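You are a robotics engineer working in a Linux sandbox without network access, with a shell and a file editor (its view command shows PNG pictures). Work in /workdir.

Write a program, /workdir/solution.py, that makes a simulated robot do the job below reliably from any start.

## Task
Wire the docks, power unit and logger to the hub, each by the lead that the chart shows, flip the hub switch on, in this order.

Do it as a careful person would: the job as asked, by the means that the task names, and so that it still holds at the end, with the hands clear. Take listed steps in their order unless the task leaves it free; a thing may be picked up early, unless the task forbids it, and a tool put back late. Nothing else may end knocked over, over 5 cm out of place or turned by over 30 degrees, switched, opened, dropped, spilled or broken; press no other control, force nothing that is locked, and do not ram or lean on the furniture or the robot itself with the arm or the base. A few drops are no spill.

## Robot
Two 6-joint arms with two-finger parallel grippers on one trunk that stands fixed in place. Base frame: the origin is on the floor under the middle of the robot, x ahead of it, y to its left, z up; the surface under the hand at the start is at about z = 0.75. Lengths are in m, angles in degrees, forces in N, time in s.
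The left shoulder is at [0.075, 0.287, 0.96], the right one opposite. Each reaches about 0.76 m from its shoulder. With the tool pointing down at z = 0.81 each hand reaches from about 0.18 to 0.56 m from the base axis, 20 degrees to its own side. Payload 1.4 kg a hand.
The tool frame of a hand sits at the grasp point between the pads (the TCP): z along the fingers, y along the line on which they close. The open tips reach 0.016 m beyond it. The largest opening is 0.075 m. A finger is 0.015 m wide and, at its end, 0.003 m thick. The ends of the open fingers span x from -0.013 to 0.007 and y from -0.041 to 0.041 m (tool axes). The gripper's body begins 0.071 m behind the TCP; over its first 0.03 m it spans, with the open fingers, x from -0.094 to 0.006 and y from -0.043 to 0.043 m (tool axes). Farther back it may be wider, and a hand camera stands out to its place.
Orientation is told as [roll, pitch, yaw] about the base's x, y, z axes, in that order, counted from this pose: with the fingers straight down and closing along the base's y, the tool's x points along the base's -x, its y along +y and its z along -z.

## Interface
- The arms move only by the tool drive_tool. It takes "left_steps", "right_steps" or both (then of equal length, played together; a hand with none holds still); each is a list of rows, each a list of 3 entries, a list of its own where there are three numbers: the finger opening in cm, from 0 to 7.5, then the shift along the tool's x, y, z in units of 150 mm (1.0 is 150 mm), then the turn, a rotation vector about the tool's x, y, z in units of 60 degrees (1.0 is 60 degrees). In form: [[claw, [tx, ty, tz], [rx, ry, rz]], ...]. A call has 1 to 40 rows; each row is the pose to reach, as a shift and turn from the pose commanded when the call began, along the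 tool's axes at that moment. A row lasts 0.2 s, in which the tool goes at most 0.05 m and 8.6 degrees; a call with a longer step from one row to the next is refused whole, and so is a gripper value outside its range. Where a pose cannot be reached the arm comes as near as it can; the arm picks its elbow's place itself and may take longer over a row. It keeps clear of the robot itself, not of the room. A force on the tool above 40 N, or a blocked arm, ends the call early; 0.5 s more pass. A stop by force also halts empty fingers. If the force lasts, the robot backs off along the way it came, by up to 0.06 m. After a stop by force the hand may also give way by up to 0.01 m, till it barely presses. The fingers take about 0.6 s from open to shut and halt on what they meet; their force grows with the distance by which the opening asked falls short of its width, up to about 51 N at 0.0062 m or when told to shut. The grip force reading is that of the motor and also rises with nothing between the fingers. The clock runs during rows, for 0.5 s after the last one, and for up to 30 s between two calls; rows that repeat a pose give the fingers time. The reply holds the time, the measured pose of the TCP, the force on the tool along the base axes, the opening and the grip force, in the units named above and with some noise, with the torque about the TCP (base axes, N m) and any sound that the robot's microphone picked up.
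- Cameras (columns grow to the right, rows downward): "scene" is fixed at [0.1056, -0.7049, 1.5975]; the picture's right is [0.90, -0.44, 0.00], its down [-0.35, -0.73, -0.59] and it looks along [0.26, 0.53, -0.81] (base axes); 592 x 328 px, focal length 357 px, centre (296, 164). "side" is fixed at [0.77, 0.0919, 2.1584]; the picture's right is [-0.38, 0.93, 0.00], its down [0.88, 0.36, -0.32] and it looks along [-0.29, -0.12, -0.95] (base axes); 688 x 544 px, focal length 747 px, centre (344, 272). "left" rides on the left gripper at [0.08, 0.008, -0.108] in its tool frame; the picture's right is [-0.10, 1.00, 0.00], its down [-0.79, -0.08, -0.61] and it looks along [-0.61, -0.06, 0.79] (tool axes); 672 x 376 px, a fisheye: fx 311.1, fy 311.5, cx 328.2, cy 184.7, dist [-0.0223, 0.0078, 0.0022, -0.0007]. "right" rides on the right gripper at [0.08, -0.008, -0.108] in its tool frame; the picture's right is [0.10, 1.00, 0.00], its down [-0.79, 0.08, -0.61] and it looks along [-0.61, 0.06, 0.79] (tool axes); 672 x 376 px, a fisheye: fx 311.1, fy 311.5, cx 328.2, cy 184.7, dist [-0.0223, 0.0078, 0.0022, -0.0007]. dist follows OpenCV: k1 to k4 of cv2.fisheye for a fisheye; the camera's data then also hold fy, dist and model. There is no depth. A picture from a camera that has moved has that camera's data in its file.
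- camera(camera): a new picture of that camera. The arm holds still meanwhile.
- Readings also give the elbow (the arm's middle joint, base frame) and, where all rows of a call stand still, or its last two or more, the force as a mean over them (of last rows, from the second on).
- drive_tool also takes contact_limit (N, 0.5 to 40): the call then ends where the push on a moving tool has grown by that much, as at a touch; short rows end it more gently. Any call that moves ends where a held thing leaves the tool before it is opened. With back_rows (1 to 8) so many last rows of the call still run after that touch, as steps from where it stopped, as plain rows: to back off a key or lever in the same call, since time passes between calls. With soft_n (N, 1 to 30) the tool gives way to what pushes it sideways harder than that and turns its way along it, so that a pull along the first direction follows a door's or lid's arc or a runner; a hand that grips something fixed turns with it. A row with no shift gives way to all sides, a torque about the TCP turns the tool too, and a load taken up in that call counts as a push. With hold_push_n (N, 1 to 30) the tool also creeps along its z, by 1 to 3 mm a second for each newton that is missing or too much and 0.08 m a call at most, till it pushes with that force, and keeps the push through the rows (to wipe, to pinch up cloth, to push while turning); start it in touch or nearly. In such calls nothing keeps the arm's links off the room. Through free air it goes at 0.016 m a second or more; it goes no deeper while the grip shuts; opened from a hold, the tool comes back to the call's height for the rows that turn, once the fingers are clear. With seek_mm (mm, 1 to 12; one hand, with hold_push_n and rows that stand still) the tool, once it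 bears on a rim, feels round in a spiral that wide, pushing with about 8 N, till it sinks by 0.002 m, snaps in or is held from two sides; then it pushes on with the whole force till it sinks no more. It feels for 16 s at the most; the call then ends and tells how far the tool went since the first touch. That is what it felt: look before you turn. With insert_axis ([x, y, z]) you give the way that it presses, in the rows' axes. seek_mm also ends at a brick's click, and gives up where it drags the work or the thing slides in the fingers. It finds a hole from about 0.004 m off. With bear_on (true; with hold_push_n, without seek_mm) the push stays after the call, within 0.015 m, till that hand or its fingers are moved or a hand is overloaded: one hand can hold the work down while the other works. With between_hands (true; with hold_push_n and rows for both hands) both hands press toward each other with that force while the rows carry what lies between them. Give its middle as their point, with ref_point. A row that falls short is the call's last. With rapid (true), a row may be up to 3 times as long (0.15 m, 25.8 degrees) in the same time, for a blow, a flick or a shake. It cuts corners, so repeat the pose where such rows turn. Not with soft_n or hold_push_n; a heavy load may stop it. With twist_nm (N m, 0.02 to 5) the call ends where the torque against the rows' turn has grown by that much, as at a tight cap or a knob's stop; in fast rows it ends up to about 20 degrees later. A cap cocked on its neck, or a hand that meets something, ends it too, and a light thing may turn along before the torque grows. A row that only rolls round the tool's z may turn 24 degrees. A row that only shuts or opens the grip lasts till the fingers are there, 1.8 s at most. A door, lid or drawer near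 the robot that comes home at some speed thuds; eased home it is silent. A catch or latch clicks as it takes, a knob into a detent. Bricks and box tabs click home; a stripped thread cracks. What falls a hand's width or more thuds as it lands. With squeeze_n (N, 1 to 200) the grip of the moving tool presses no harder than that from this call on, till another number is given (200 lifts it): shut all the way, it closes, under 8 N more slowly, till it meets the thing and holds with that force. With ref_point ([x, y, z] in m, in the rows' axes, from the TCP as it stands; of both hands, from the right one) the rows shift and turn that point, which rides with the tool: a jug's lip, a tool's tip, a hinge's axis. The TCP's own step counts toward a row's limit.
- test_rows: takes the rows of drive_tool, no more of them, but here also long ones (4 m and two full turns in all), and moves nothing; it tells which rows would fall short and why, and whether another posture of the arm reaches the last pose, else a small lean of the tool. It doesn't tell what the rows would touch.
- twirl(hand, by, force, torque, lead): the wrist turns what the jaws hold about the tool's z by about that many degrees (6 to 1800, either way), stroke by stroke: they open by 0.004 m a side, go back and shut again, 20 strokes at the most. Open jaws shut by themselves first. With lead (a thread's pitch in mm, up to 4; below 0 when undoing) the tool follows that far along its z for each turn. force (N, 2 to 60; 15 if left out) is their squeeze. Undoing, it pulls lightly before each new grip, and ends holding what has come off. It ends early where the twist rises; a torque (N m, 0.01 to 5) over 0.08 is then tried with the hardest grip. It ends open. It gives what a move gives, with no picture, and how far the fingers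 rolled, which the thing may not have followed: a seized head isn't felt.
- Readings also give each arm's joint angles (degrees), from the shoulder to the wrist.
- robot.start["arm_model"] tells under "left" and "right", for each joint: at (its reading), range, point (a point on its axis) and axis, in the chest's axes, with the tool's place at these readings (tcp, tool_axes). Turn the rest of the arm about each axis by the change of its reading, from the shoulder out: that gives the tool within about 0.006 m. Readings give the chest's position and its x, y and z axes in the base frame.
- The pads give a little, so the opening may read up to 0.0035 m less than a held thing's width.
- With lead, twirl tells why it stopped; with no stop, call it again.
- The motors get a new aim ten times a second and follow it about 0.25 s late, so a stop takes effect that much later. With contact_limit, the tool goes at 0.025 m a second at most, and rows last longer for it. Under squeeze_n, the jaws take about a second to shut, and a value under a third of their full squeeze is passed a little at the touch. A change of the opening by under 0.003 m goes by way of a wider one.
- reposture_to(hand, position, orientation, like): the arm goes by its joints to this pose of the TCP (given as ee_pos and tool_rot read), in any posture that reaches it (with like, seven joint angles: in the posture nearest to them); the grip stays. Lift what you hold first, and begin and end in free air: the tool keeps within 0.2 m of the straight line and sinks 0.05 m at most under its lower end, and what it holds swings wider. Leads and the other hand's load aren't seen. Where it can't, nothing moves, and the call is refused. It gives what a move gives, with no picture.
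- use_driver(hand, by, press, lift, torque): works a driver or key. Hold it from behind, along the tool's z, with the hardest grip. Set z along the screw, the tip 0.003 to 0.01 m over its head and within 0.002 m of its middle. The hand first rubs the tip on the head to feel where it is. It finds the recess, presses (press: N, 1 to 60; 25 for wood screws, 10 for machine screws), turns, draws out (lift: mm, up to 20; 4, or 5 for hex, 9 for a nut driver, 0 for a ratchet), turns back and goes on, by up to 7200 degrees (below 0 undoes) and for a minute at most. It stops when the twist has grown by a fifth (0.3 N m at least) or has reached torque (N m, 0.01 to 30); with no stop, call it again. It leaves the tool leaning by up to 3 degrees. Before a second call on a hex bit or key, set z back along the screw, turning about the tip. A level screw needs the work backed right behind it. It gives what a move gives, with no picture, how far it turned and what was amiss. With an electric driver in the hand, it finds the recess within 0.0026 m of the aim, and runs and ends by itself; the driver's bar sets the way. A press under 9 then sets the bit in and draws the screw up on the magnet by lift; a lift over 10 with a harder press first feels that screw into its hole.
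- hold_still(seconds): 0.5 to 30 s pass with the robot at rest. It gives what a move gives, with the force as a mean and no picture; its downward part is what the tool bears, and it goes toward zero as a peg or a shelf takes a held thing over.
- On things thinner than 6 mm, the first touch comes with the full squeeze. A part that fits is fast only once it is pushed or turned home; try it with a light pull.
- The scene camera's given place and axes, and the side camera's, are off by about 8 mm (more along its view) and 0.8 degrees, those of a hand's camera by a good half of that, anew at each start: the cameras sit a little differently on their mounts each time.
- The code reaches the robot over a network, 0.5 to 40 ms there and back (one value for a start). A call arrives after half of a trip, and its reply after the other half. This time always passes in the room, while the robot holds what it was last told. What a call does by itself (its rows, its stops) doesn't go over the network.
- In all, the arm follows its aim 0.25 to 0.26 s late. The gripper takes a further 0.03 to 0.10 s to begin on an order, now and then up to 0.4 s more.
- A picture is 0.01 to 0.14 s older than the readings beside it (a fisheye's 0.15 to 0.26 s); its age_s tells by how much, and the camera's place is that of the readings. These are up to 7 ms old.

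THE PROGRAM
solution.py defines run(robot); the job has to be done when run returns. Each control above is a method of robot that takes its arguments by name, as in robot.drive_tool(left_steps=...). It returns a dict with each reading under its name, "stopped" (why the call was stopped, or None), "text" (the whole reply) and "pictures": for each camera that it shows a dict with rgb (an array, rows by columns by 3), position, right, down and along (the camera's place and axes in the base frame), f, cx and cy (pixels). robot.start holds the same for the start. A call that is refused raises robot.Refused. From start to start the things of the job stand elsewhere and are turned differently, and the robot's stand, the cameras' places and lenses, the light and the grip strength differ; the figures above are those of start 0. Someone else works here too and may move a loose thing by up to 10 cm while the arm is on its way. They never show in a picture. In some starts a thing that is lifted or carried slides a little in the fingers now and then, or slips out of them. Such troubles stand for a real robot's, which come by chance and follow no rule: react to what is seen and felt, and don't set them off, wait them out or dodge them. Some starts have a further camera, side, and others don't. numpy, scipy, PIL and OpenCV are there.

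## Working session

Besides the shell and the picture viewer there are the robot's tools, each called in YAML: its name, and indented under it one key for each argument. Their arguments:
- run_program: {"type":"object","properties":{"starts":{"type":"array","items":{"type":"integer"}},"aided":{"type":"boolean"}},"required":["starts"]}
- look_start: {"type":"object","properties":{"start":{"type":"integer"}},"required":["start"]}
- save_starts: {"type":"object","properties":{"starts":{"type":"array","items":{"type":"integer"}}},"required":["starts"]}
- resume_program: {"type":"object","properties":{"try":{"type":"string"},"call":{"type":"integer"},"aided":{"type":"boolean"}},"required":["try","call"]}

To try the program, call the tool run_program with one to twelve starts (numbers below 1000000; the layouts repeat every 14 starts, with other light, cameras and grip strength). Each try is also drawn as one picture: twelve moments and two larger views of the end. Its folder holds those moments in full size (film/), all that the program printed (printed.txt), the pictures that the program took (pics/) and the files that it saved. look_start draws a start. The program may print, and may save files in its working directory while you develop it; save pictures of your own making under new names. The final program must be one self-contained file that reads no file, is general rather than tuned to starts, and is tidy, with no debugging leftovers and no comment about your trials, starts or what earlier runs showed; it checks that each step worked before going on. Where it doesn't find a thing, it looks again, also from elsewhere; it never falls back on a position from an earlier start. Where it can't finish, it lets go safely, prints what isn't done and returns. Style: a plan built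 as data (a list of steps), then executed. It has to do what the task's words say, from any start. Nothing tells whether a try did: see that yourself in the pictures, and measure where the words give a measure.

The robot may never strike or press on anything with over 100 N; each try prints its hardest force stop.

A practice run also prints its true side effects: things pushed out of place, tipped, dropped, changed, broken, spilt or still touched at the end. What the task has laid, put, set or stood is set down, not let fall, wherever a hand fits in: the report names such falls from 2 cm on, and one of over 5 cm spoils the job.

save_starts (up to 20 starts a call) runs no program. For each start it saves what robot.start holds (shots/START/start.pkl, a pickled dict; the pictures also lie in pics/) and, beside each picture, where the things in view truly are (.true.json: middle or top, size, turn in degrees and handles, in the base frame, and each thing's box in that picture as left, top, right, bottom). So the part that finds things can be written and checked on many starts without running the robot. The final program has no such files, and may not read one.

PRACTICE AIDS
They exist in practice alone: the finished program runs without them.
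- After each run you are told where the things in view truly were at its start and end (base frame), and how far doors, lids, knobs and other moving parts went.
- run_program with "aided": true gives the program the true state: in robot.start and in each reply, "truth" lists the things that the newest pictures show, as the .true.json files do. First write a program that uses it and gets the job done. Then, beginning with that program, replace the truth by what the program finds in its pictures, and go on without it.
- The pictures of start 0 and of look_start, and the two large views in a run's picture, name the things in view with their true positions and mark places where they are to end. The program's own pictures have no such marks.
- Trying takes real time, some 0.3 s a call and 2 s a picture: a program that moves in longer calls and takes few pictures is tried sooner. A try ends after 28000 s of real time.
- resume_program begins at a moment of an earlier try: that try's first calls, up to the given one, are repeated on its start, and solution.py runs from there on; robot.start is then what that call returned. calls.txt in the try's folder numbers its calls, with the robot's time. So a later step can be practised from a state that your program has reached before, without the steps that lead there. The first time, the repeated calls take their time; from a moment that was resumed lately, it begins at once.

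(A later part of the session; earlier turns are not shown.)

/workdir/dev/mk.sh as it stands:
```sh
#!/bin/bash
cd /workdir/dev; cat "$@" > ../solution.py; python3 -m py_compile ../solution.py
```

```bash
cd /workdir; ls; wc -l src/*.py; cat src/mk.sh; cat src/a_geom.py src/b_picture.py
```

```text
__pycache__
bak
dev
old
pics
runs
shots
solution.py
src
start0
view
  192 src/a_geom.py
  118 src/b_picture.py
  128 src/c_bench.py
  188 src/d_plug.py
   93 src/dbg.py
  444 src/e_arm.py
  266 src/f_plan.py
  360 src/g_job.py
 1789 total
#!/bin/bash
# mk.sh 'args of develop'
cd /workdir/src; (cat [a-z]_*.py dbg.py; echo "def run(robot):"; echo "    ${2:-pass}"; echo "    develop(robot,$1)") > ../solution.py; python3 -m py_compile ../solution.py
import re
from contextlib import suppress
from functools import lru_cache

import cv2
import numpy as np
from scipy.ndimage import maximum_filter, uniform_filter
from scipy.spatial import ConvexHull
from scipy.spatial.transform import Rotation

X, Y, Z = np.eye(3)
HANDS = ("left", "right")
SIDE = {"left": 1, "right": -1}
OTHER = {"left": "right", "right": "left"}
RANDOM = np.random.default_rng(0)


class Trouble(Exception):
    """A step did not work."""


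class Obstructed(Trouble):
    """The robot would be in its own way, so the move was not made."""


# ---------------------------------------------------------------- geometry

def norm(v):
    return np.sqrt(np.einsum("...i,...i", v, v))


def dot(a, b):
    return np.einsum("...i,...i", a, b)


def unit(v):
    v = np.asarray(v, float)
    return v / np.maximum(norm(v), 1e-12)[..., None]


def spin(vector):
    """The rotation matrix of one rotation vector, or of many."""
    vector = np.asarray(vector, float)
    if vector.ndim == 1:
        return cv2.Rodrigues(vector)[0]
    return Rotation.from_rotvec(vector.reshape(-1, 3)).as_matrix().reshape(vector.shape + (3,))


def about(axis, degrees):
    return spin(np.radians(degrees)[..., None] * axis)


def rotvec(matrix):
    return Rotation.from_matrix(matrix).as_rotvec()


def degrees_between(a, b):
    return np.degrees(np.arccos(np.clip(dot(unit(a), unit(b)), -1, 1)))


class Pose:
    """A rigid placement, or a list of them: origin p, and the axes as the columns of R."""

    def __init__(self, p=(0, 0, 0), R=np.eye(3)):
        p, R = np.asarray(p, float), np.asarray(R, float)
        shape = np.broadcast_shapes(p.shape[:-1], R.shape[:-2])
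        self.p, self.R = np.broadcast_to(p, shape + (3,)), np.broadcast_to(R, shape + (3, 3))
        self.x, self.y, self.z = (self.R[..., k] for k in range(3))

    @staticmethod
    def from_axes(p, x, z):
        z = unit(z)
        x = unit(x - dot(x, z)[..., None] * z)
        return Pose(p, np.stack([x, np.cross(z, x), z], -1))

    @staticmethod
    def join(poses):
        return Pose(np.concatenate([a.p.reshape(-1, 3) for a in poses]),
                    np.concatenate([a.R.reshape(-1, 3, 3) for a in poses]))

    def __getitem__(self, index):
        return Pose(self.p[index], self.R[index])

    def __len__(self):
        return len(self.p)

    def __matmul__(self, other):
        if isinstance(other, Pose):
            return Pose(self.p + (self.R @ other.p[..., None])[..., 0], self.R @ other.R)
        other = np.asarray(other, float)
        return other @ self.R.swapaxes(-1, -2) + (self.p if other.ndim == 1 else self.p[..., None, :])

    def inv(self):
        back = self.R.swapaxes(-1, -2)
        return Pose(-(back @ self.p[..., None])[..., 0], back)

    def shifted(self, offset):
        return Pose(self.p + offset, self.R)

    def backed(self, distance):
        return self.shifted(-np.asarray(distance)[..., None] * self.z)

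    def turned(self, turn, point):
        """Turned about one of its own points; the turn is in the outer axes."""
        return Pose(self @ point - turn @ self.R @ point, turn @ self.R)

    def angle_to(self, other):
        return np.degrees(np.arccos(np.clip(((self.R * other.R).sum((-1, -2)) - 1) / 2, -1, 1)))

    def nudged(self, twist):
        return Pose(self.p + twist[..., :3], spin(twist[..., 3:]) @ self.R)

    def minus(self, other):
        return np.concatenate([self.p - other.p, rotvec(self.R @ other.R.swapaxes(-1, -2))], -1)


def anneal(score, doubt, rounds=12, count=300, first=None):
    """The vector near zero, by the covariance doubt, with the best score; and that score.

    score takes many vectors, and how far the search has come, from 0 to 1.
    """
    prior, spread = np.linalg.inv(doubt), doubt
    middle = top = np.zeros(len(doubt))
    for k in range(rounds):
        tries = RANDOM.multivariate_normal(middle, spread, count if k else first or count, check_valid="ignore")
        tries[:2] = middle, top
        scores = score(tries, k / (rounds - 1)) - 0.5 * dot(tries @ prior, tries)
        best = tries[np.argsort(-scores)[:count // 7]]
        top = best[0]
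        best = best[np.sort(np.argsort(dot((best - top) @ prior, best - top))[:count // 10])]
        weights = np.linspace(1, 0.1, len(best))
        middle = weights @ best / weights.sum()
        spread = 0.2 * spread * (k > 0 or not first) + (weights * (best - top).T) @ (best - top) / weights.sum()
    return top, float(scores.max())


DOWN = np.diag([-1.0, 1.0, -1.0])


def tool_axes(yaw, lean):
    """Fingers down, then leaned to point toward the heading yaw."""
    return about(Z, yaw) @ about(Y, -lean) @ DOWN


def box_corners(low, high):
    return np.array([[x, y, z] for x in (low[0], high[0]) for y in (low[1], high[1])
                     for z in (low[2], high[2])], float)


class Solid:
    """A convex body: its faces as planes, and points along its edges."""

    def __init__(self, corners, spacing=0.02):
        hull = ConvexHull(corners)
        self.planes = np.unique(hull.equations.round(6), axis=0)
        ends = {tuple(sorted(face[[k, k - 1]])) for face in hull.simplices for k in range(3)}
        runs = [np.linspace(a, b, int(norm(a - b) / spacing) + 2) for a, b in hull.points[list(ends)]]
        self.points = np.unique(np.concatenate(runs).round(5), axis=0)

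    def distance(self, points):
        planes = self.planes.astype(points.dtype)
        return (planes[:, :3] @ points.reshape(-1, 3).T + planes[:, 3:]).max(0).reshape(points.shape[:-1])

    def hit(self, origin, rays, margin=0.0):
        """How far each ray runs before it enters the body."""
        slope = rays @ self.planes[:, :3].T.astype(rays.dtype) + 1e-9
        reach = (margin - self.planes[:, :3] @ origin - self.planes[:, 3]).astype(rays.dtype) / slope
        enter, leave = np.where(slope < 0, reach, -9).max(-1), np.where(slope > 0, reach, 9).min(-1)
        return np.where((leave > enter) & (enter > 0), enter, 9)


@lru_cache(None)
def box_solid(*box):
    return Solid(box_corners(box[:3], box[3:]))


def box_distance(points, boxes):
    """From each point to the nearest of these upright boxes, each given by two corners."""
    flat = points.reshape(-1, 3).T.astype(np.float32, order="C")
    nearest = np.full(flat.shape[1], 9, np.float32)
    for box in boxes.astype(np.float32)[..., None]:
        out = np.maximum(box[:3] - flat, flat - box[3:])
        np.minimum(nearest, np.sqrt((np.maximum(out, 0) ** 2).sum(0)) + np.minimum(out.max(0), 0), out=nearest)
    return nearest.reshape(points.shape[:-1])


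def ball_distance(points, middles, radii):
    """From each point to the nearest of these balls."""
    squares = dot(points, points)[..., None] - 2 * points @ middles.swapaxes(-1, -2) + dot(middles, middles)[..., None, :]
    return (np.sqrt(np.maximum(squares, 0)) - radii).min(-1)


# ---------------------------------------------------------------- pictures

PAINT = {"table": (125, 125, 118), "red": (150, 30, 30), "yellow": (180, 140, 25), "green": (25, 100, 45),
         "blue": (30, 60, 150), "white": (170, 170, 165), "black": (44, 46, 54)}


def hues(log_rgb):
    """Red against green, yellow against blue, and lightness."""
    r, g, b = np.moveaxis(log_rgb, -1, 0)
    return np.stack([r - g, (r + g) / 2 - b, 0.2 * (r + g + b)], -1).astype(np.float32)


TINT = {name: hues(np.log(np.array(rgb) + 12.0) - np.log(np.array(PAINT["table"]) + 12.0))
        for name, rgb in PAINT.items()}


class Picture:
    """A picture with its lens; pose is the camera's place in the frame worked in."""

    def __init__(self, data):
        self.rgb = np.asarray(data["rgb"])
        axes = np.column_stack([data["right"], data["down"], data["along"]])
        self.given = self.pose = Pose(data["position"], Rotation.from_matrix(axes).as_matrix())
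        self.focal = np.array([data["f"], data.get("fy", data["f"])], float)
        self.centre = np.array([data["cx"], data["cy"]], float)
        self.dist = data.get("dist")
        self.log = cv2.GaussianBlur(np.log(self.rgb.astype(np.float32) + 12), (0, 0), 0.7)
        height, width = self.rgb.shape[:2]
        grid = np.stack(np.meshgrid(np.arange(0, width, 2), np.arange(0, height, 2)), -1)
        self.rays = (self.ray(grid) @ self.pose.R).astype(np.float32)
        inside = ((grid > 2) & (grid < [width - 4, height - 4])).all(-1) & (self.rays[..., 2] > 0.53)
        self.depth = np.where(inside, 9, 0).astype(np.float32)
        self.behind = {colour: ~inside for colour in PAINT}
        self.likeness = lru_cache(None)(self.colour_likeness)
        self.tool = None

    def bend(self, angle):
        a2, k = angle * angle, self.dist
        return 1 + a2 * (k[0] + a2 * (k[1] + a2 * (k[2] + a2 * k[3])))

    def project(self, points, pose=None):
        pose = self.pose if pose is None else pose
        d = (np.asarray(points) - pose.p) @ pose.R
        if self.dist is None:
            return self.centre + self.focal * d[..., :2] / np.maximum(d[..., 2:], 1e-3)
        radius = np.maximum(norm(d[..., :2]), 1e-9)
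        angle = np.arctan2(radius, d[..., 2])
        scale = angle * self.bend(np.minimum(angle, 1.4)) / radius
        return self.centre + self.focal * d[..., :2] * scale[..., None]

    def ray(self, pixels):
        m = (np.asarray(pixels, float) - self.centre) / self.focal
        if self.dist is None:
            return unit(np.concatenate([m, np.ones_like(m[..., :1])], -1)) @ self.pose.R.T
        bent = angle = np.maximum(norm(m), 1e-9)[..., None]
        for _ in range(4):
            angle = bent / self.bend(angle)
        return np.concatenate([m / bent * np.sin(angle), np.cos(angle)], -1) @ self.pose.R.T

    def sample(self, pixels, image=None):
        image = self.log if image is None else image
        flat = pixels.reshape(-1, 2).astype(np.float32)
        grid = np.pad(flat, ((0, 256 - len(flat) % 256), (0, 0))).reshape(-1, 256, 2)
        out = cv2.remap(image, grid, None, cv2.INTER_LINEAR, borderMode=cv2.BORDER_REPLICATE)
        return out.reshape((-1,) + image.shape[2:])[:len(flat)].reshape(pixels.shape[:-1] + image.shape[2:])

    def sees(self, pixels, distance=5.0):
        """Whether the view through these pixels is free for that distance."""
        column, row = np.moveaxis(np.rint(pixels / 2).astype(int), -1, 0)
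        return self.depth[row.clip(0, len(self.depth) - 1), column.clip(0, self.depth.shape[1] - 1)] > distance

    def cover(self, solid, place, colours, margin=0.0):
        """Notes that a solid of these colours stands in the view."""
        camera = place.inv() @ self.pose
        pixels = self.project(solid.points, camera)
        low = np.clip(pixels.min(0) / 2 - 12, 0, 9999).astype(int)
        high = np.clip(pixels.max(0) / 2 + 12, 0, 9999).astype(int)
        window = np.s_[low[1]:high[1], low[0]:high[0]]
        depth = solid.hit(camera.p, self.rays[window] @ camera.R.T.astype(np.float32), margin)
        self.depth[window] = np.minimum(self.depth[window], depth)
        for colour in colours:
            self.behind[colour][window] |= depth < 9

    def colour_likeness(self, colour):
        """For each pixel, from 0 to 1: how much it looks like a lead of this colour."""
        tones = hues(self.log)
        rays = self.rays @ self.pose.R.T
        spot = self.pose.p + rays * self.pose.p[2] / np.maximum(-rays[..., 2:], 1e-3)
        free = self.depth > 5
        table = free & (np.abs(spot[..., 0]) < 0.25) & (np.abs(spot[..., 1]) < 0.5)
        level = np.median(tones[::2, ::2][table if table.sum() > 500 else self.depth > 0], 0)
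        plain = np.where(free, tones[::2, ::2, 2], level[2])[::2, ::2]
        plain = cv2.medianBlur(np.clip(128 + 150 * (plain - level[2]), 0, 255).astype(np.uint8), 23)
        light = tones[..., 2] - level[2] - (cv2.resize(plain, tones.shape[1::-1]) - 128.0) / 150
        chroma = tones[..., :2] - level[:2]
        if colour == "black":
            like = -light / 0.3 - 0.4 - 3 * np.maximum(norm(chroma) - 0.25, 0)
        elif colour == "white":
            like = light / 0.12 - 0.1 - 5 * np.maximum(norm(chroma) - 0.15, 0)
        else:
            tint = TINT[colour][:2] / norm(TINT[colour][:2]) ** 2
            like = 2 * chroma @ tint - 2.5 * np.abs(chroma @ [tint[1], -tint[0]]) - 0.15
        return np.clip(like, 0, 1).astype(np.float32)

    def edge_offsets(self, pixels, normals, reach):
        """How far along its normal each run of pixels lies from an edge, and how clear that is."""
        steps = np.arange(-reach - 1, reach + 1.1, 0.5)
        profile = self.sample(pixels[:, None] + steps[:, None, None] * normals[:, None, None]).mean(2)
        slope, steps = norm(profile[:, 2:] - profile[:, :-2]), steps[1:-1]
        peaks = np.zeros_like(slope)
        peaks[:, 1:-1] = slope[:, 1:-1] * (slope[:, 1:-1] >= np.maximum(slope[:, 2:], slope[:, :-2]))
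        best = (np.minimum(peaks, 0.3) * np.exp(-(steps / reach) ** 2)).argmax(1).clip(1, len(steps) - 2)
        rows = np.arange(len(best))
        before, top, after = (slope[rows, best + k] for k in (-1, 0, 1))
        between = np.clip(0.5 * (before - after) / np.minimum(before - 2 * top + after, -1e-6), -1, 1)
        return steps[best] + 0.5 * between, peaks[rows, best]
```

```bash
cd /workdir; cat src/c_bench.py src/d_plug.py
```

```text
# ---------------------------------------------------------------- the devices
# The bench frame lies on the table under the middle of the hub's row of sockets, with x
# toward the docks. The devices are screwed down in one set; where it stands is found by sight.

WORK_AREA = np.array([0.46, -0.07, 0.75])  # in the base frame: the search for the bench begins here
BEVEL = 0.0015
DOCK_Y = {"red": 0.15, "yellow": 0.05, "green": -0.05, "blue": -0.15}
UNIT_Y = {"power unit": 0.2755, "logger": -0.2755}
PORT_Y = {"POWER": 0.085, "1": 0.051, "2": 0.017, "3": -0.017, "4": -0.051, "DATA": -0.085}
HUB_TOP, DEVICE_TOP = 0.0267, 0.0255
HOUSINGS = np.array([[-0.0375, -0.1297, 0, 0.0239, 0.1297, HUB_TOP]]
                    + [[0.0554, y - 0.037, 0, 0.0935, y + 0.037, DEVICE_TOP] for y in DOCK_Y.values()]
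                    + [[-0.0033, y - 0.038, 0, 0.1054, y + 0.038, DEVICE_TOP] for y in UNIT_Y.values()])
MICE = np.array([[0.097, y - 0.037, 0, 0.212, y + 0.037, 0.045] for y in DOCK_Y.values()])
DEVICES = np.vstack([HOUSINGS, MICE])
SOCKETS = {**{name: np.array([0, y, HUB_TOP]) for name, y in PORT_Y.items()},
           **{name + " dock": np.array([0.0755, y, DEVICE_TOP]) for name, y in DOCK_Y.items()},
           **{name: np.array([0.0225, y, DEVICE_TOP]) for name, y in UNIT_Y.items()}}
HOUSING_PAINT = ["black", *DOCK_Y, "white", "white"]
KNOB = np.array([-0.018, -0.122, 0, 0.012, -0.108, 0.041])
CHART = np.array([0.21, -0.22, 0, 0.4, 0.22, 0.3])
SHADE = np.array([-0.042, -0.135, 0, 0.06, 0.135, 0.001]), np.array([0.03, -0.19, 0, 0.21, 0.19, 0.001])
FIXTURES = np.vstack([DEVICES, KNOB, CHART, *SHADE])
FIXTURE_PAINT = ([[paint] for paint in HOUSING_PAINT] + [[paint, "white", "black"] for paint in DOCK_Y]
                 + [["red", "yellow"], list(PAINT), ["black"], ["black"]])


def housing_edges():
    """Short pieces of the housings' edges: middle, half length, both faces' normals, weight."""
    pieces = []

    def add(start, end, first, second, weight):
        start, end = (np.array(p) - BEVEL * (first + second) for p in (start, end))
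        trim = 0.004 * unit(end - start)
        start, end = start + trim, end - trim
        count = max(1, round(norm(end - start) / 0.018))
        for k in range(count):
            step = (end - start) / count
            pieces.append([*(start + step * (k + 0.5)), *step / 2, *first, *second, weight])

    for (x0, y0, _, x1, y1, top), paint in zip(HOUSINGS, HOUSING_PAINT):
        add((x0, y0, 0), (x0, y1, 0), -Z, -X, 0.3)
        for x, ahead in ((x0, -X), (x1, X)):
            add((x, y0, top), (x, y1, top), Z, ahead, 1)
        for y, aside in ((y0, -Y), (y1, Y)):
            add((x0, y, top), (x1, y, top), Z, aside, 1)
            add((x0, y, 0), (x0, y, top), aside, -X, 1)
            if paint not in DOCK_Y:
                add((x1, y, 0), (x1, y, top), aside, X, 1)
    return np.array(pieces)


EDGES = housing_edges()


def hidden(points, eye, boxes):
    """Which points these boxes hide from the eye."""
    ray = (eye - points)[:, None] + 1e-9
    a, b = (boxes[:, :3] + 0.002 - points[:, None]) / ray, (boxes[:, 3:] - 0.002 - points[:, None]) / ray
    enter, leave = np.minimum(a, b).max(-1), np.maximum(a, b).min(-1)
    return ((leave > enter) & (leave > 0)).any(1)


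def visible_edges(picture):
    middle, half, first, second = np.split(EDGES[:, :12], 4, 1)
    view = unit(picture.pose.p - middle)
    facing = np.column_stack([(view * first).sum(1), (view * second).sum(1)])
    crease = facing.min(1) > 0
    out = unit(np.cross(half, view))
    out *= np.sign((out * (first + second)).sum(1))[:, None]
    out[crease] = unit(first + second)[crease]
    points = middle + BEVEL * out
    runs = picture.project(points[:, None] + half[:, None] * np.linspace(-0.8, 0.8, 7)[:, None])
    along = runs[:, -1] - runs[:, 0]
    keep = ((facing.max(1) > 0) & (np.abs(facing).min(1) > 0.12) & ~hidden(points, picture.pose.p, DEVICES)
            & (norm(along) > 3) & picture.sees(runs, norm(points - picture.pose.p)[:, None]).all(1))
    weight = EDGES[:, 12] * np.where(crease, 0.6, 1)
    return points[keep], runs[keep], unit(along[keep] @ [[0, 1], [-1, 0]]), weight[keep]


def fit_camera(picture, guess, doubt, reaches):
    """Moves the camera until the housings' edges fall on the picture's.

    guess and doubt are its pose and covariance beforehand. Returns how many pieces agree, what
    share of those in view they are, and the information matrix of what was seen.
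    """
    prior = np.linalg.inv(doubt)
    for reach in reaches:
        points, runs, normals, weight = visible_edges(picture)
        if len(points) < 8:
            return 0, 0.0, np.zeros((6, 6))
        offsets, strength = picture.edge_offsets(runs, normals, reach)
        found = runs[:, 3] + normals * offsets[:, None]
        weight = weight * np.minimum(strength / 0.12, 1) * (strength > 0.04)

        def misfit(pose):
            return ((picture.project(points, pose) - found) * normals).sum(1)

        for scale in np.array([0.6, 0.6, 0.3, 0.3]) * reach:
            miss = misfit(picture.pose)
            moved = picture.pose.nudged(1e-5 * np.eye(6)).inv() @ points
            slope = (dot(picture.project(moved, Pose()) - found, normals) - miss).T / 1e-5
            w = weight / (scale * (1 + (miss / scale) ** 2)) ** 2
            information = slope.T @ (slope * w[:, None])
            pull = slope.T @ (w * miss) + prior @ picture.pose.minus(guess)
            picture.pose = picture.pose.nudged(-np.linalg.solve(information + prior, pull))
    agree = int(((np.abs(misfit(picture.pose)) < 0.8) & (weight > 0)).sum())
    return agree, agree / len(points), information


def match_bench(picture, doubt):
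    """Moves the camera until the housings' tops fall on their colours; returns how well they do."""
    shares = np.array([[a, b, 1] for a in (0.1, 0.5, 0.9) for b in np.linspace(0.05, 0.95, 6)])
    points = (HOUSINGS[:, None, :3] + shares * (HOUSINGS[:, None, 3:] - HOUSINGS[:, None, :3])).reshape(-1, 3)
    tints = np.repeat([TINT[paint] for paint in HOUSING_PAINT], len(shares), 0)
    tones = hues(picture.log)
    tones -= np.median(tones[::2, ::2][picture.depth > 5], 0)

    def score(twists, _):
        pixels = picture.project(picture.pose.nudged(twists).inv() @ points, Pose())
        match = np.minimum(dot(picture.sample(pixels, tones), tints) / dot(tints, tints), 0.8) - 0.3
        return 3 * (match * picture.sees(pixels)).sum(-1)

    twist, best = anneal(score, doubt, 14, first=20000)
    picture.pose = picture.pose.nudged(twist)
    return best


# ---------------------------------------------------------------- the plugs
# A plug's frame lies in the face of its body from which the metal end stands out. z points
# to the tip, x along the wide side.

BODY = 0.025
MIDDLE = np.array([0, 0, -BODY / 2])
CORD_END = np.array([0, 0, -0.035])
CORD = 0.29
END_FOR_END = Pose(2 * MIDDLE, about(Y, 180))


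def prism_edges(width, thickness, bevel, z0, z1, taper=1.0):
    """The edges of a bevelled bar: both ends, and the normals of the faces on the left and right."""
    x, y = width / 2, thickness / 2
    ring = np.array([[x, y - bevel, 0], [x - bevel, y, 0], [bevel - x, y, 0], [-x, y - bevel, 0]])
    ring, after = np.vstack([ring, -ring]), np.roll(np.arange(8), -1)
    low, high = taper * ring + z0 * Z, ring + z1 * Z
    faces, caps = unit(np.cross(low[after] - low, high - low)), np.tile(Z, (8, 1))
    return np.concatenate([np.stack(edges, 1) for edges in ((low[after], high[after], faces, faces[after]),
                                                            (high, high[after], caps, faces),
                                                            (low, low[after], faces, -caps))])


class Plug:
    """A kind of plug: width, thickness and bevel of its body and its metal end, and that end's length."""

    def __init__(self, name, body, metal, length):
        self.name, self.size, self.tip, self.round = name, np.array(body[:2]), length * Z, body[0] == body[1]
        parts = [prism_edges(*body, -BODY, 0), prism_edges(0.007, 0.007, 0.002, CORD_END[2], -BODY, 0.65),
                 prism_edges(*metal, 0, length)]
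        self.edges, self.part = np.concatenate(parts), np.repeat([0, 1, 2], 24)
        self.corners, self.ends = np.unique(self.edges[:, :2].reshape(-1, 3).round(6), axis=0, return_inverse=True)
        self.crease = (np.abs(self.edges[:, 2:, 1]).max(1) > 0.9) & (self.part == 0) & (not self.round)
        self.body = np.array([[*-self.size / 2, -BODY], [*self.size / 2, 0]])
        self.metal = np.array([[x * metal[0], 0, z * length] for x in (-0.3, 0, 0.3) for z in (0.2, 0.4, 0.6, 0.85)])


USB_A = Plug("USB-A", (0.0158, 0.0086, 0.0007), (0.012, 0.0045, 0.0003), 0.0095)
USB_C = Plug("USB-C", (0.0127, 0.008, 0.0006), (0.0085, 0.0028, 0.0008), 0.007)
USB_B = Plug("USB-B", (0.0147, 0.012, 0.0008), (0.012, 0.008, 0.0003), 0.012)
BARREL = Plug("barrel", (0.0107, 0.0107, 0.0031), (0.0053, 0.0053, 0.0015), 0.010)


class View:
    """A picture made ready to judge poses of a plug near a place, in the frame that origin is the pose of."""

    def __init__(self, picture, colour, place, origin=Pose(), slack=0.0007):
        self.picture, self.camera = picture, origin.inv() @ picture.pose
        self.distance = norm(place - self.camera.p)
        scale = picture.focal[0] / self.distance
        self.slack = slack * scale
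        behind, covered = (cv2.resize(mask.astype(np.uint8), picture.log.shape[1::-1], interpolation=cv2.INTER_NEAREST) > 0
                           for mask in (picture.behind[colour], picture.depth < self.distance + 0.01))
        like = picture.likeness(colour) - 0.5
        block = np.ones((int(0.012 * scale) * 2 + 3,) * 2, np.uint8)
        behind |= cv2.morphologyEx((like > -0.2).astype(np.uint8), cv2.MORPH_OPEN, block) > 0
        known = ~np.where(like > 0, behind, covered)
        self.like = like * known
        self.weight, self.vivid = 0.1 if colour == "white" else 0.2, colour in DOCK_Y
        amounts = np.dstack([self.like, known, np.ones_like(like)])
        self.sums = (np.cumsum(amounts, 1) - amounts / 2).astype(np.float32)
        self.layers = np.dstack([picture.log, ~covered]).astype(np.float32)

    def evidence(self, plug, poses, shifts=0.0, blur=1.0):
        """For each pose: colour in the outline, its area in view, colour on the metal, sharp edges and all edges in view."""
        seen = self.camera.inv() @ poses
        eye = seen.inv().p
        corners, metal = ((self.picture.project(seen @ points, Pose()) + shifts).astype(np.float32)
                          for points in (plug.corners, plug.metal))
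        left, right = (eye @ plug.edges[:, k].T > dot(plug.edges[:, 0], plug.edges[:, k]) for k in (2, 3))
        pose, edge = np.nonzero(((left != right) | left & plug.crease) & (seen.p[:, 2:] > 0.08))
        start = corners[pose, plug.ends[2 * edge]]
        run, outline = corners[pose, plug.ends[2 * edge + 1]] - start, right[pose, edge] * 1.0 - left[pose, edge]
        pixels = start[:, None] + run[:, None] * np.linspace(0.1, 0.9, 5, dtype=np.float32)[:, None]

        def total(amount):
            return np.bincount(pose, amount, len(poses))

        middles = np.where([True, False], corners.mean(1)[pose, None], pixels)
        across = self.picture.sample(pixels, self.sums) - self.picture.sample(middles, self.sums)
        inside, plastic = outline * run[:, 1] * across.mean(1).T, plug.part[edge] < 2
        crossings = (plug.body[:, None, None] - plug.metal) / (eye[:, None] - plug.metal + 1e-9)
        enter, leave = crossings.min(0).max(-1), crossings.max(0).min(-1)
        before, behind, like = (leave > enter) & (enter < 0), (leave > enter) & (enter > 0), self.picture.sample(metal, self.like)
        stray = (before * like + self.vivid * ~behind * np.maximum(like, 0)).mean(1) * total(inside[2] * ~plastic)
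        aside = (blur * unit(run)[:, None, ::-1] * [1, -1]).astype(np.float32)
        one, two = (self.picture.sample(pixels + s * aside, self.layers) for s in (1, -1))
        free = one[..., 3] * two[..., 3]
        contrast = norm(np.einsum("nkc,nk->nc", (one - two)[..., :3], free)) / (free.sum(1) + 0.1)
        shown = np.where(outline != 0, 1, 0.4) * np.where(plastic, 1, 1 - behind.mean(1)[pose])
        length = shown * norm(run) * free.mean(1)
        return (total(inside[0] * plastic), total(inside[1] * plastic), stray,
                total(length * contrast / (contrast + 0.2 * blur)), total(length))

    def score(self, plug, poses, shifts=0.0, blur=1.0):
        colour, _, stray, sharp, length = self.evidence(plug, poses, shifts, blur)
        return self.weight * (colour - stray) + 0.6 * (sharp - 0.3 * length)

    def agreement(self, plug, pose):
        """How well the colour fills the outline, from -1 to 1, and how sharp the edges are, from 0 to 1."""
        shifts = 0.5 * np.stack(np.meshgrid(range(-4, 5), range(-4, 5)), -1).reshape(-1, 1, 2)
        poses = pose.shifted(np.zeros((len(shifts), 3)))
        best = self.score(plug, poses, shifts).argmax()
        colour, area, _, sharp, length = (amount[best] for amount in self.evidence(plug, poses, shifts))
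        return 2 * colour / max(area, 30), sharp / max(length, 30)


def fit_plug(plug, views, guess, spread, extra=lambda poses: 0, rounds=14, count=250):
    """The plug's pose near the guess, and its score.

    spread is the doubt of the body's middle along the plug's axes, and about them in degrees.
    """
    def poses(v):
        turn = spin(v[..., 3:6])
        return guess @ Pose(v[..., :3] + MIDDLE - turn @ MIDDLE, turn)

    def score(v, progress):
        tried = poses(v)
        return extra(tried) + sum(view.score(plug, tried, v[:, None, 6 + 2 * k:8 + 2 * k], max(1, 2.5 - 2.5 * progress))
                                  for k, view in enumerate(views))

    turns = np.radians(spread[3:]) * [1, 1, 0.01 if plug.round else 1]
    spread = np.concatenate([spread[:3], turns, np.repeat([view.slack for view in views], 2)])
    best, points = anneal(score, np.diag(spread ** 2), rounds, count, 3 * count)
    return poses(best), points


def resting(plug):
    """A score for lying on the table, most likely flat."""
    def score(poses):
        low = (poses @ plug.corners)[..., 2].min(-1)
        tipped = np.hypot(poses.z[:, 2], poses.x[:, 2] * (not plug.round))
        return 8 * np.exp(-(tipped / 0.1) ** 2 - (low / 0.002) ** 2) - (np.minimum(low, 0) / 0.001) ** 2 - 2 * np.tanh(low / 0.01)
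    return score


def search_plugs(plug, colour, pictures, allowed, most):
    """Plugs of this colour in pictures from above, the likeliest first, each as score and pose."""
    yaws, heights = np.meshgrid(np.arange(0, 360, 20), [plug.size[1] / 2, 0.016, 0.032, 0.05, 0.075, 0.105])
    turns = about(Z, yaws.ravel()) @ about(X, np.where(heights.ravel() > 0.01, 112, 90))
    views = [View(picture, colour, picture.pose.p * [1, 1, 0.1], slack=0.0012) for picture in pictures]
    seeds = []
    for view, picture in zip(views, pictures):
        blobs = uniform_filter(np.maximum(view.like, 0), 7) - uniform_filter(picture.likeness(colour), 25) / 2
        rows, columns = np.nonzero((blobs == maximum_filter(blobs, 15)) & (blobs > 0.03))
        rays = picture.ray(np.column_stack([columns, rows])[np.argsort(-blobs[rows, columns])])
        spots = picture.pose.p + rays[:, None] * ((picture.pose.p[2] - heights.ravel()) / np.maximum(-rays[:, 2:], 0.01))[..., None]
        for spot in spots[allowed(spots).any(1)][:12]:
            poses = Pose(spot - turns @ MIDDLE, turns)[allowed(spot)]
            scores = resting(plug)(poses) + sum(view.score(plug, poses, blur=2) for view in views)
            seeds.append((scores.max(), poses[scores.argmax()]))
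    found = []
    for _, seed in sorted(seeds, key=lambda s: -s[0]):
        if len(found) < most and all(norm(seed @ MIDDLE - pose @ MIDDLE) > 0.015 for _, pose in found):
            fits = [fit_plug(plug, views, start, [0.003, 0.004, 0.003, 12, 12, 20], resting(plug), 9, 150)[::-1]
                    for start in (seed, seed @ END_FOR_END)]
            found.append(max(fits, key=lambda fit: fit[0]))
    return sorted(found, key=lambda fit: -fit[0])


def slack_lead(start, out, end, into):
    """Points along a lead that leaves its two ends in these directions."""
    t, reach = np.linspace(0, 1, 30)[:, None], np.linspace(0.02, 0.25, 24)[:, None, None]
    curves = ((1 - t) ** 3 * start + 3 * t * (1 - t) ** 2 * (start + reach * out)
              + 3 * t * t * (1 - t) * (end + reach * into) + t ** 3 * end)
    curves[..., 2] = np.maximum(curves[..., 2], 0.002)
    return curves[np.abs(norm(np.diff(curves, axis=1)).sum(1) - CORD).argmin()]


def trace_lead(curve, colour, pictures):
    """Bends the curve onto the lead in these pictures."""
    t = np.linspace(0, np.pi, len(curve))[:, None]
    bumps, maps = np.sin(t * [1, 2, 3]) * np.sin(t) ** 0.7, []
    for picture in pictures:
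        view = View(picture, colour, curve.mean(0))
        away = cv2.distanceTransform((view.like < 0.01).astype(np.uint8), cv2.DIST_L2, 3)
        maps.append(np.where(view.like == 0, np.minimum(away, 4), away))

    def score(v, progress):
        curves = curve + bumps @ v.reshape(-1, 3, 3)
        seen = sum(np.exp(-picture.sample(picture.project(curves), away) / (12 - 8 * progress)).sum(-1)
                   for picture, away in zip(pictures, maps))
        stretch = norm(np.diff(curves, axis=1)).sum(1) - CORD
        return seen - (stretch / 0.015) ** 2 + 200 * np.minimum(curves[..., 2], 0).sum(-1)

    bends = anneal(score, np.diag(np.repeat([0.035, 0.02, 0.012], 3) ** 2), 14, 300, 2000)[0]
    return curve + bumps @ bends.reshape(3, 3)
```

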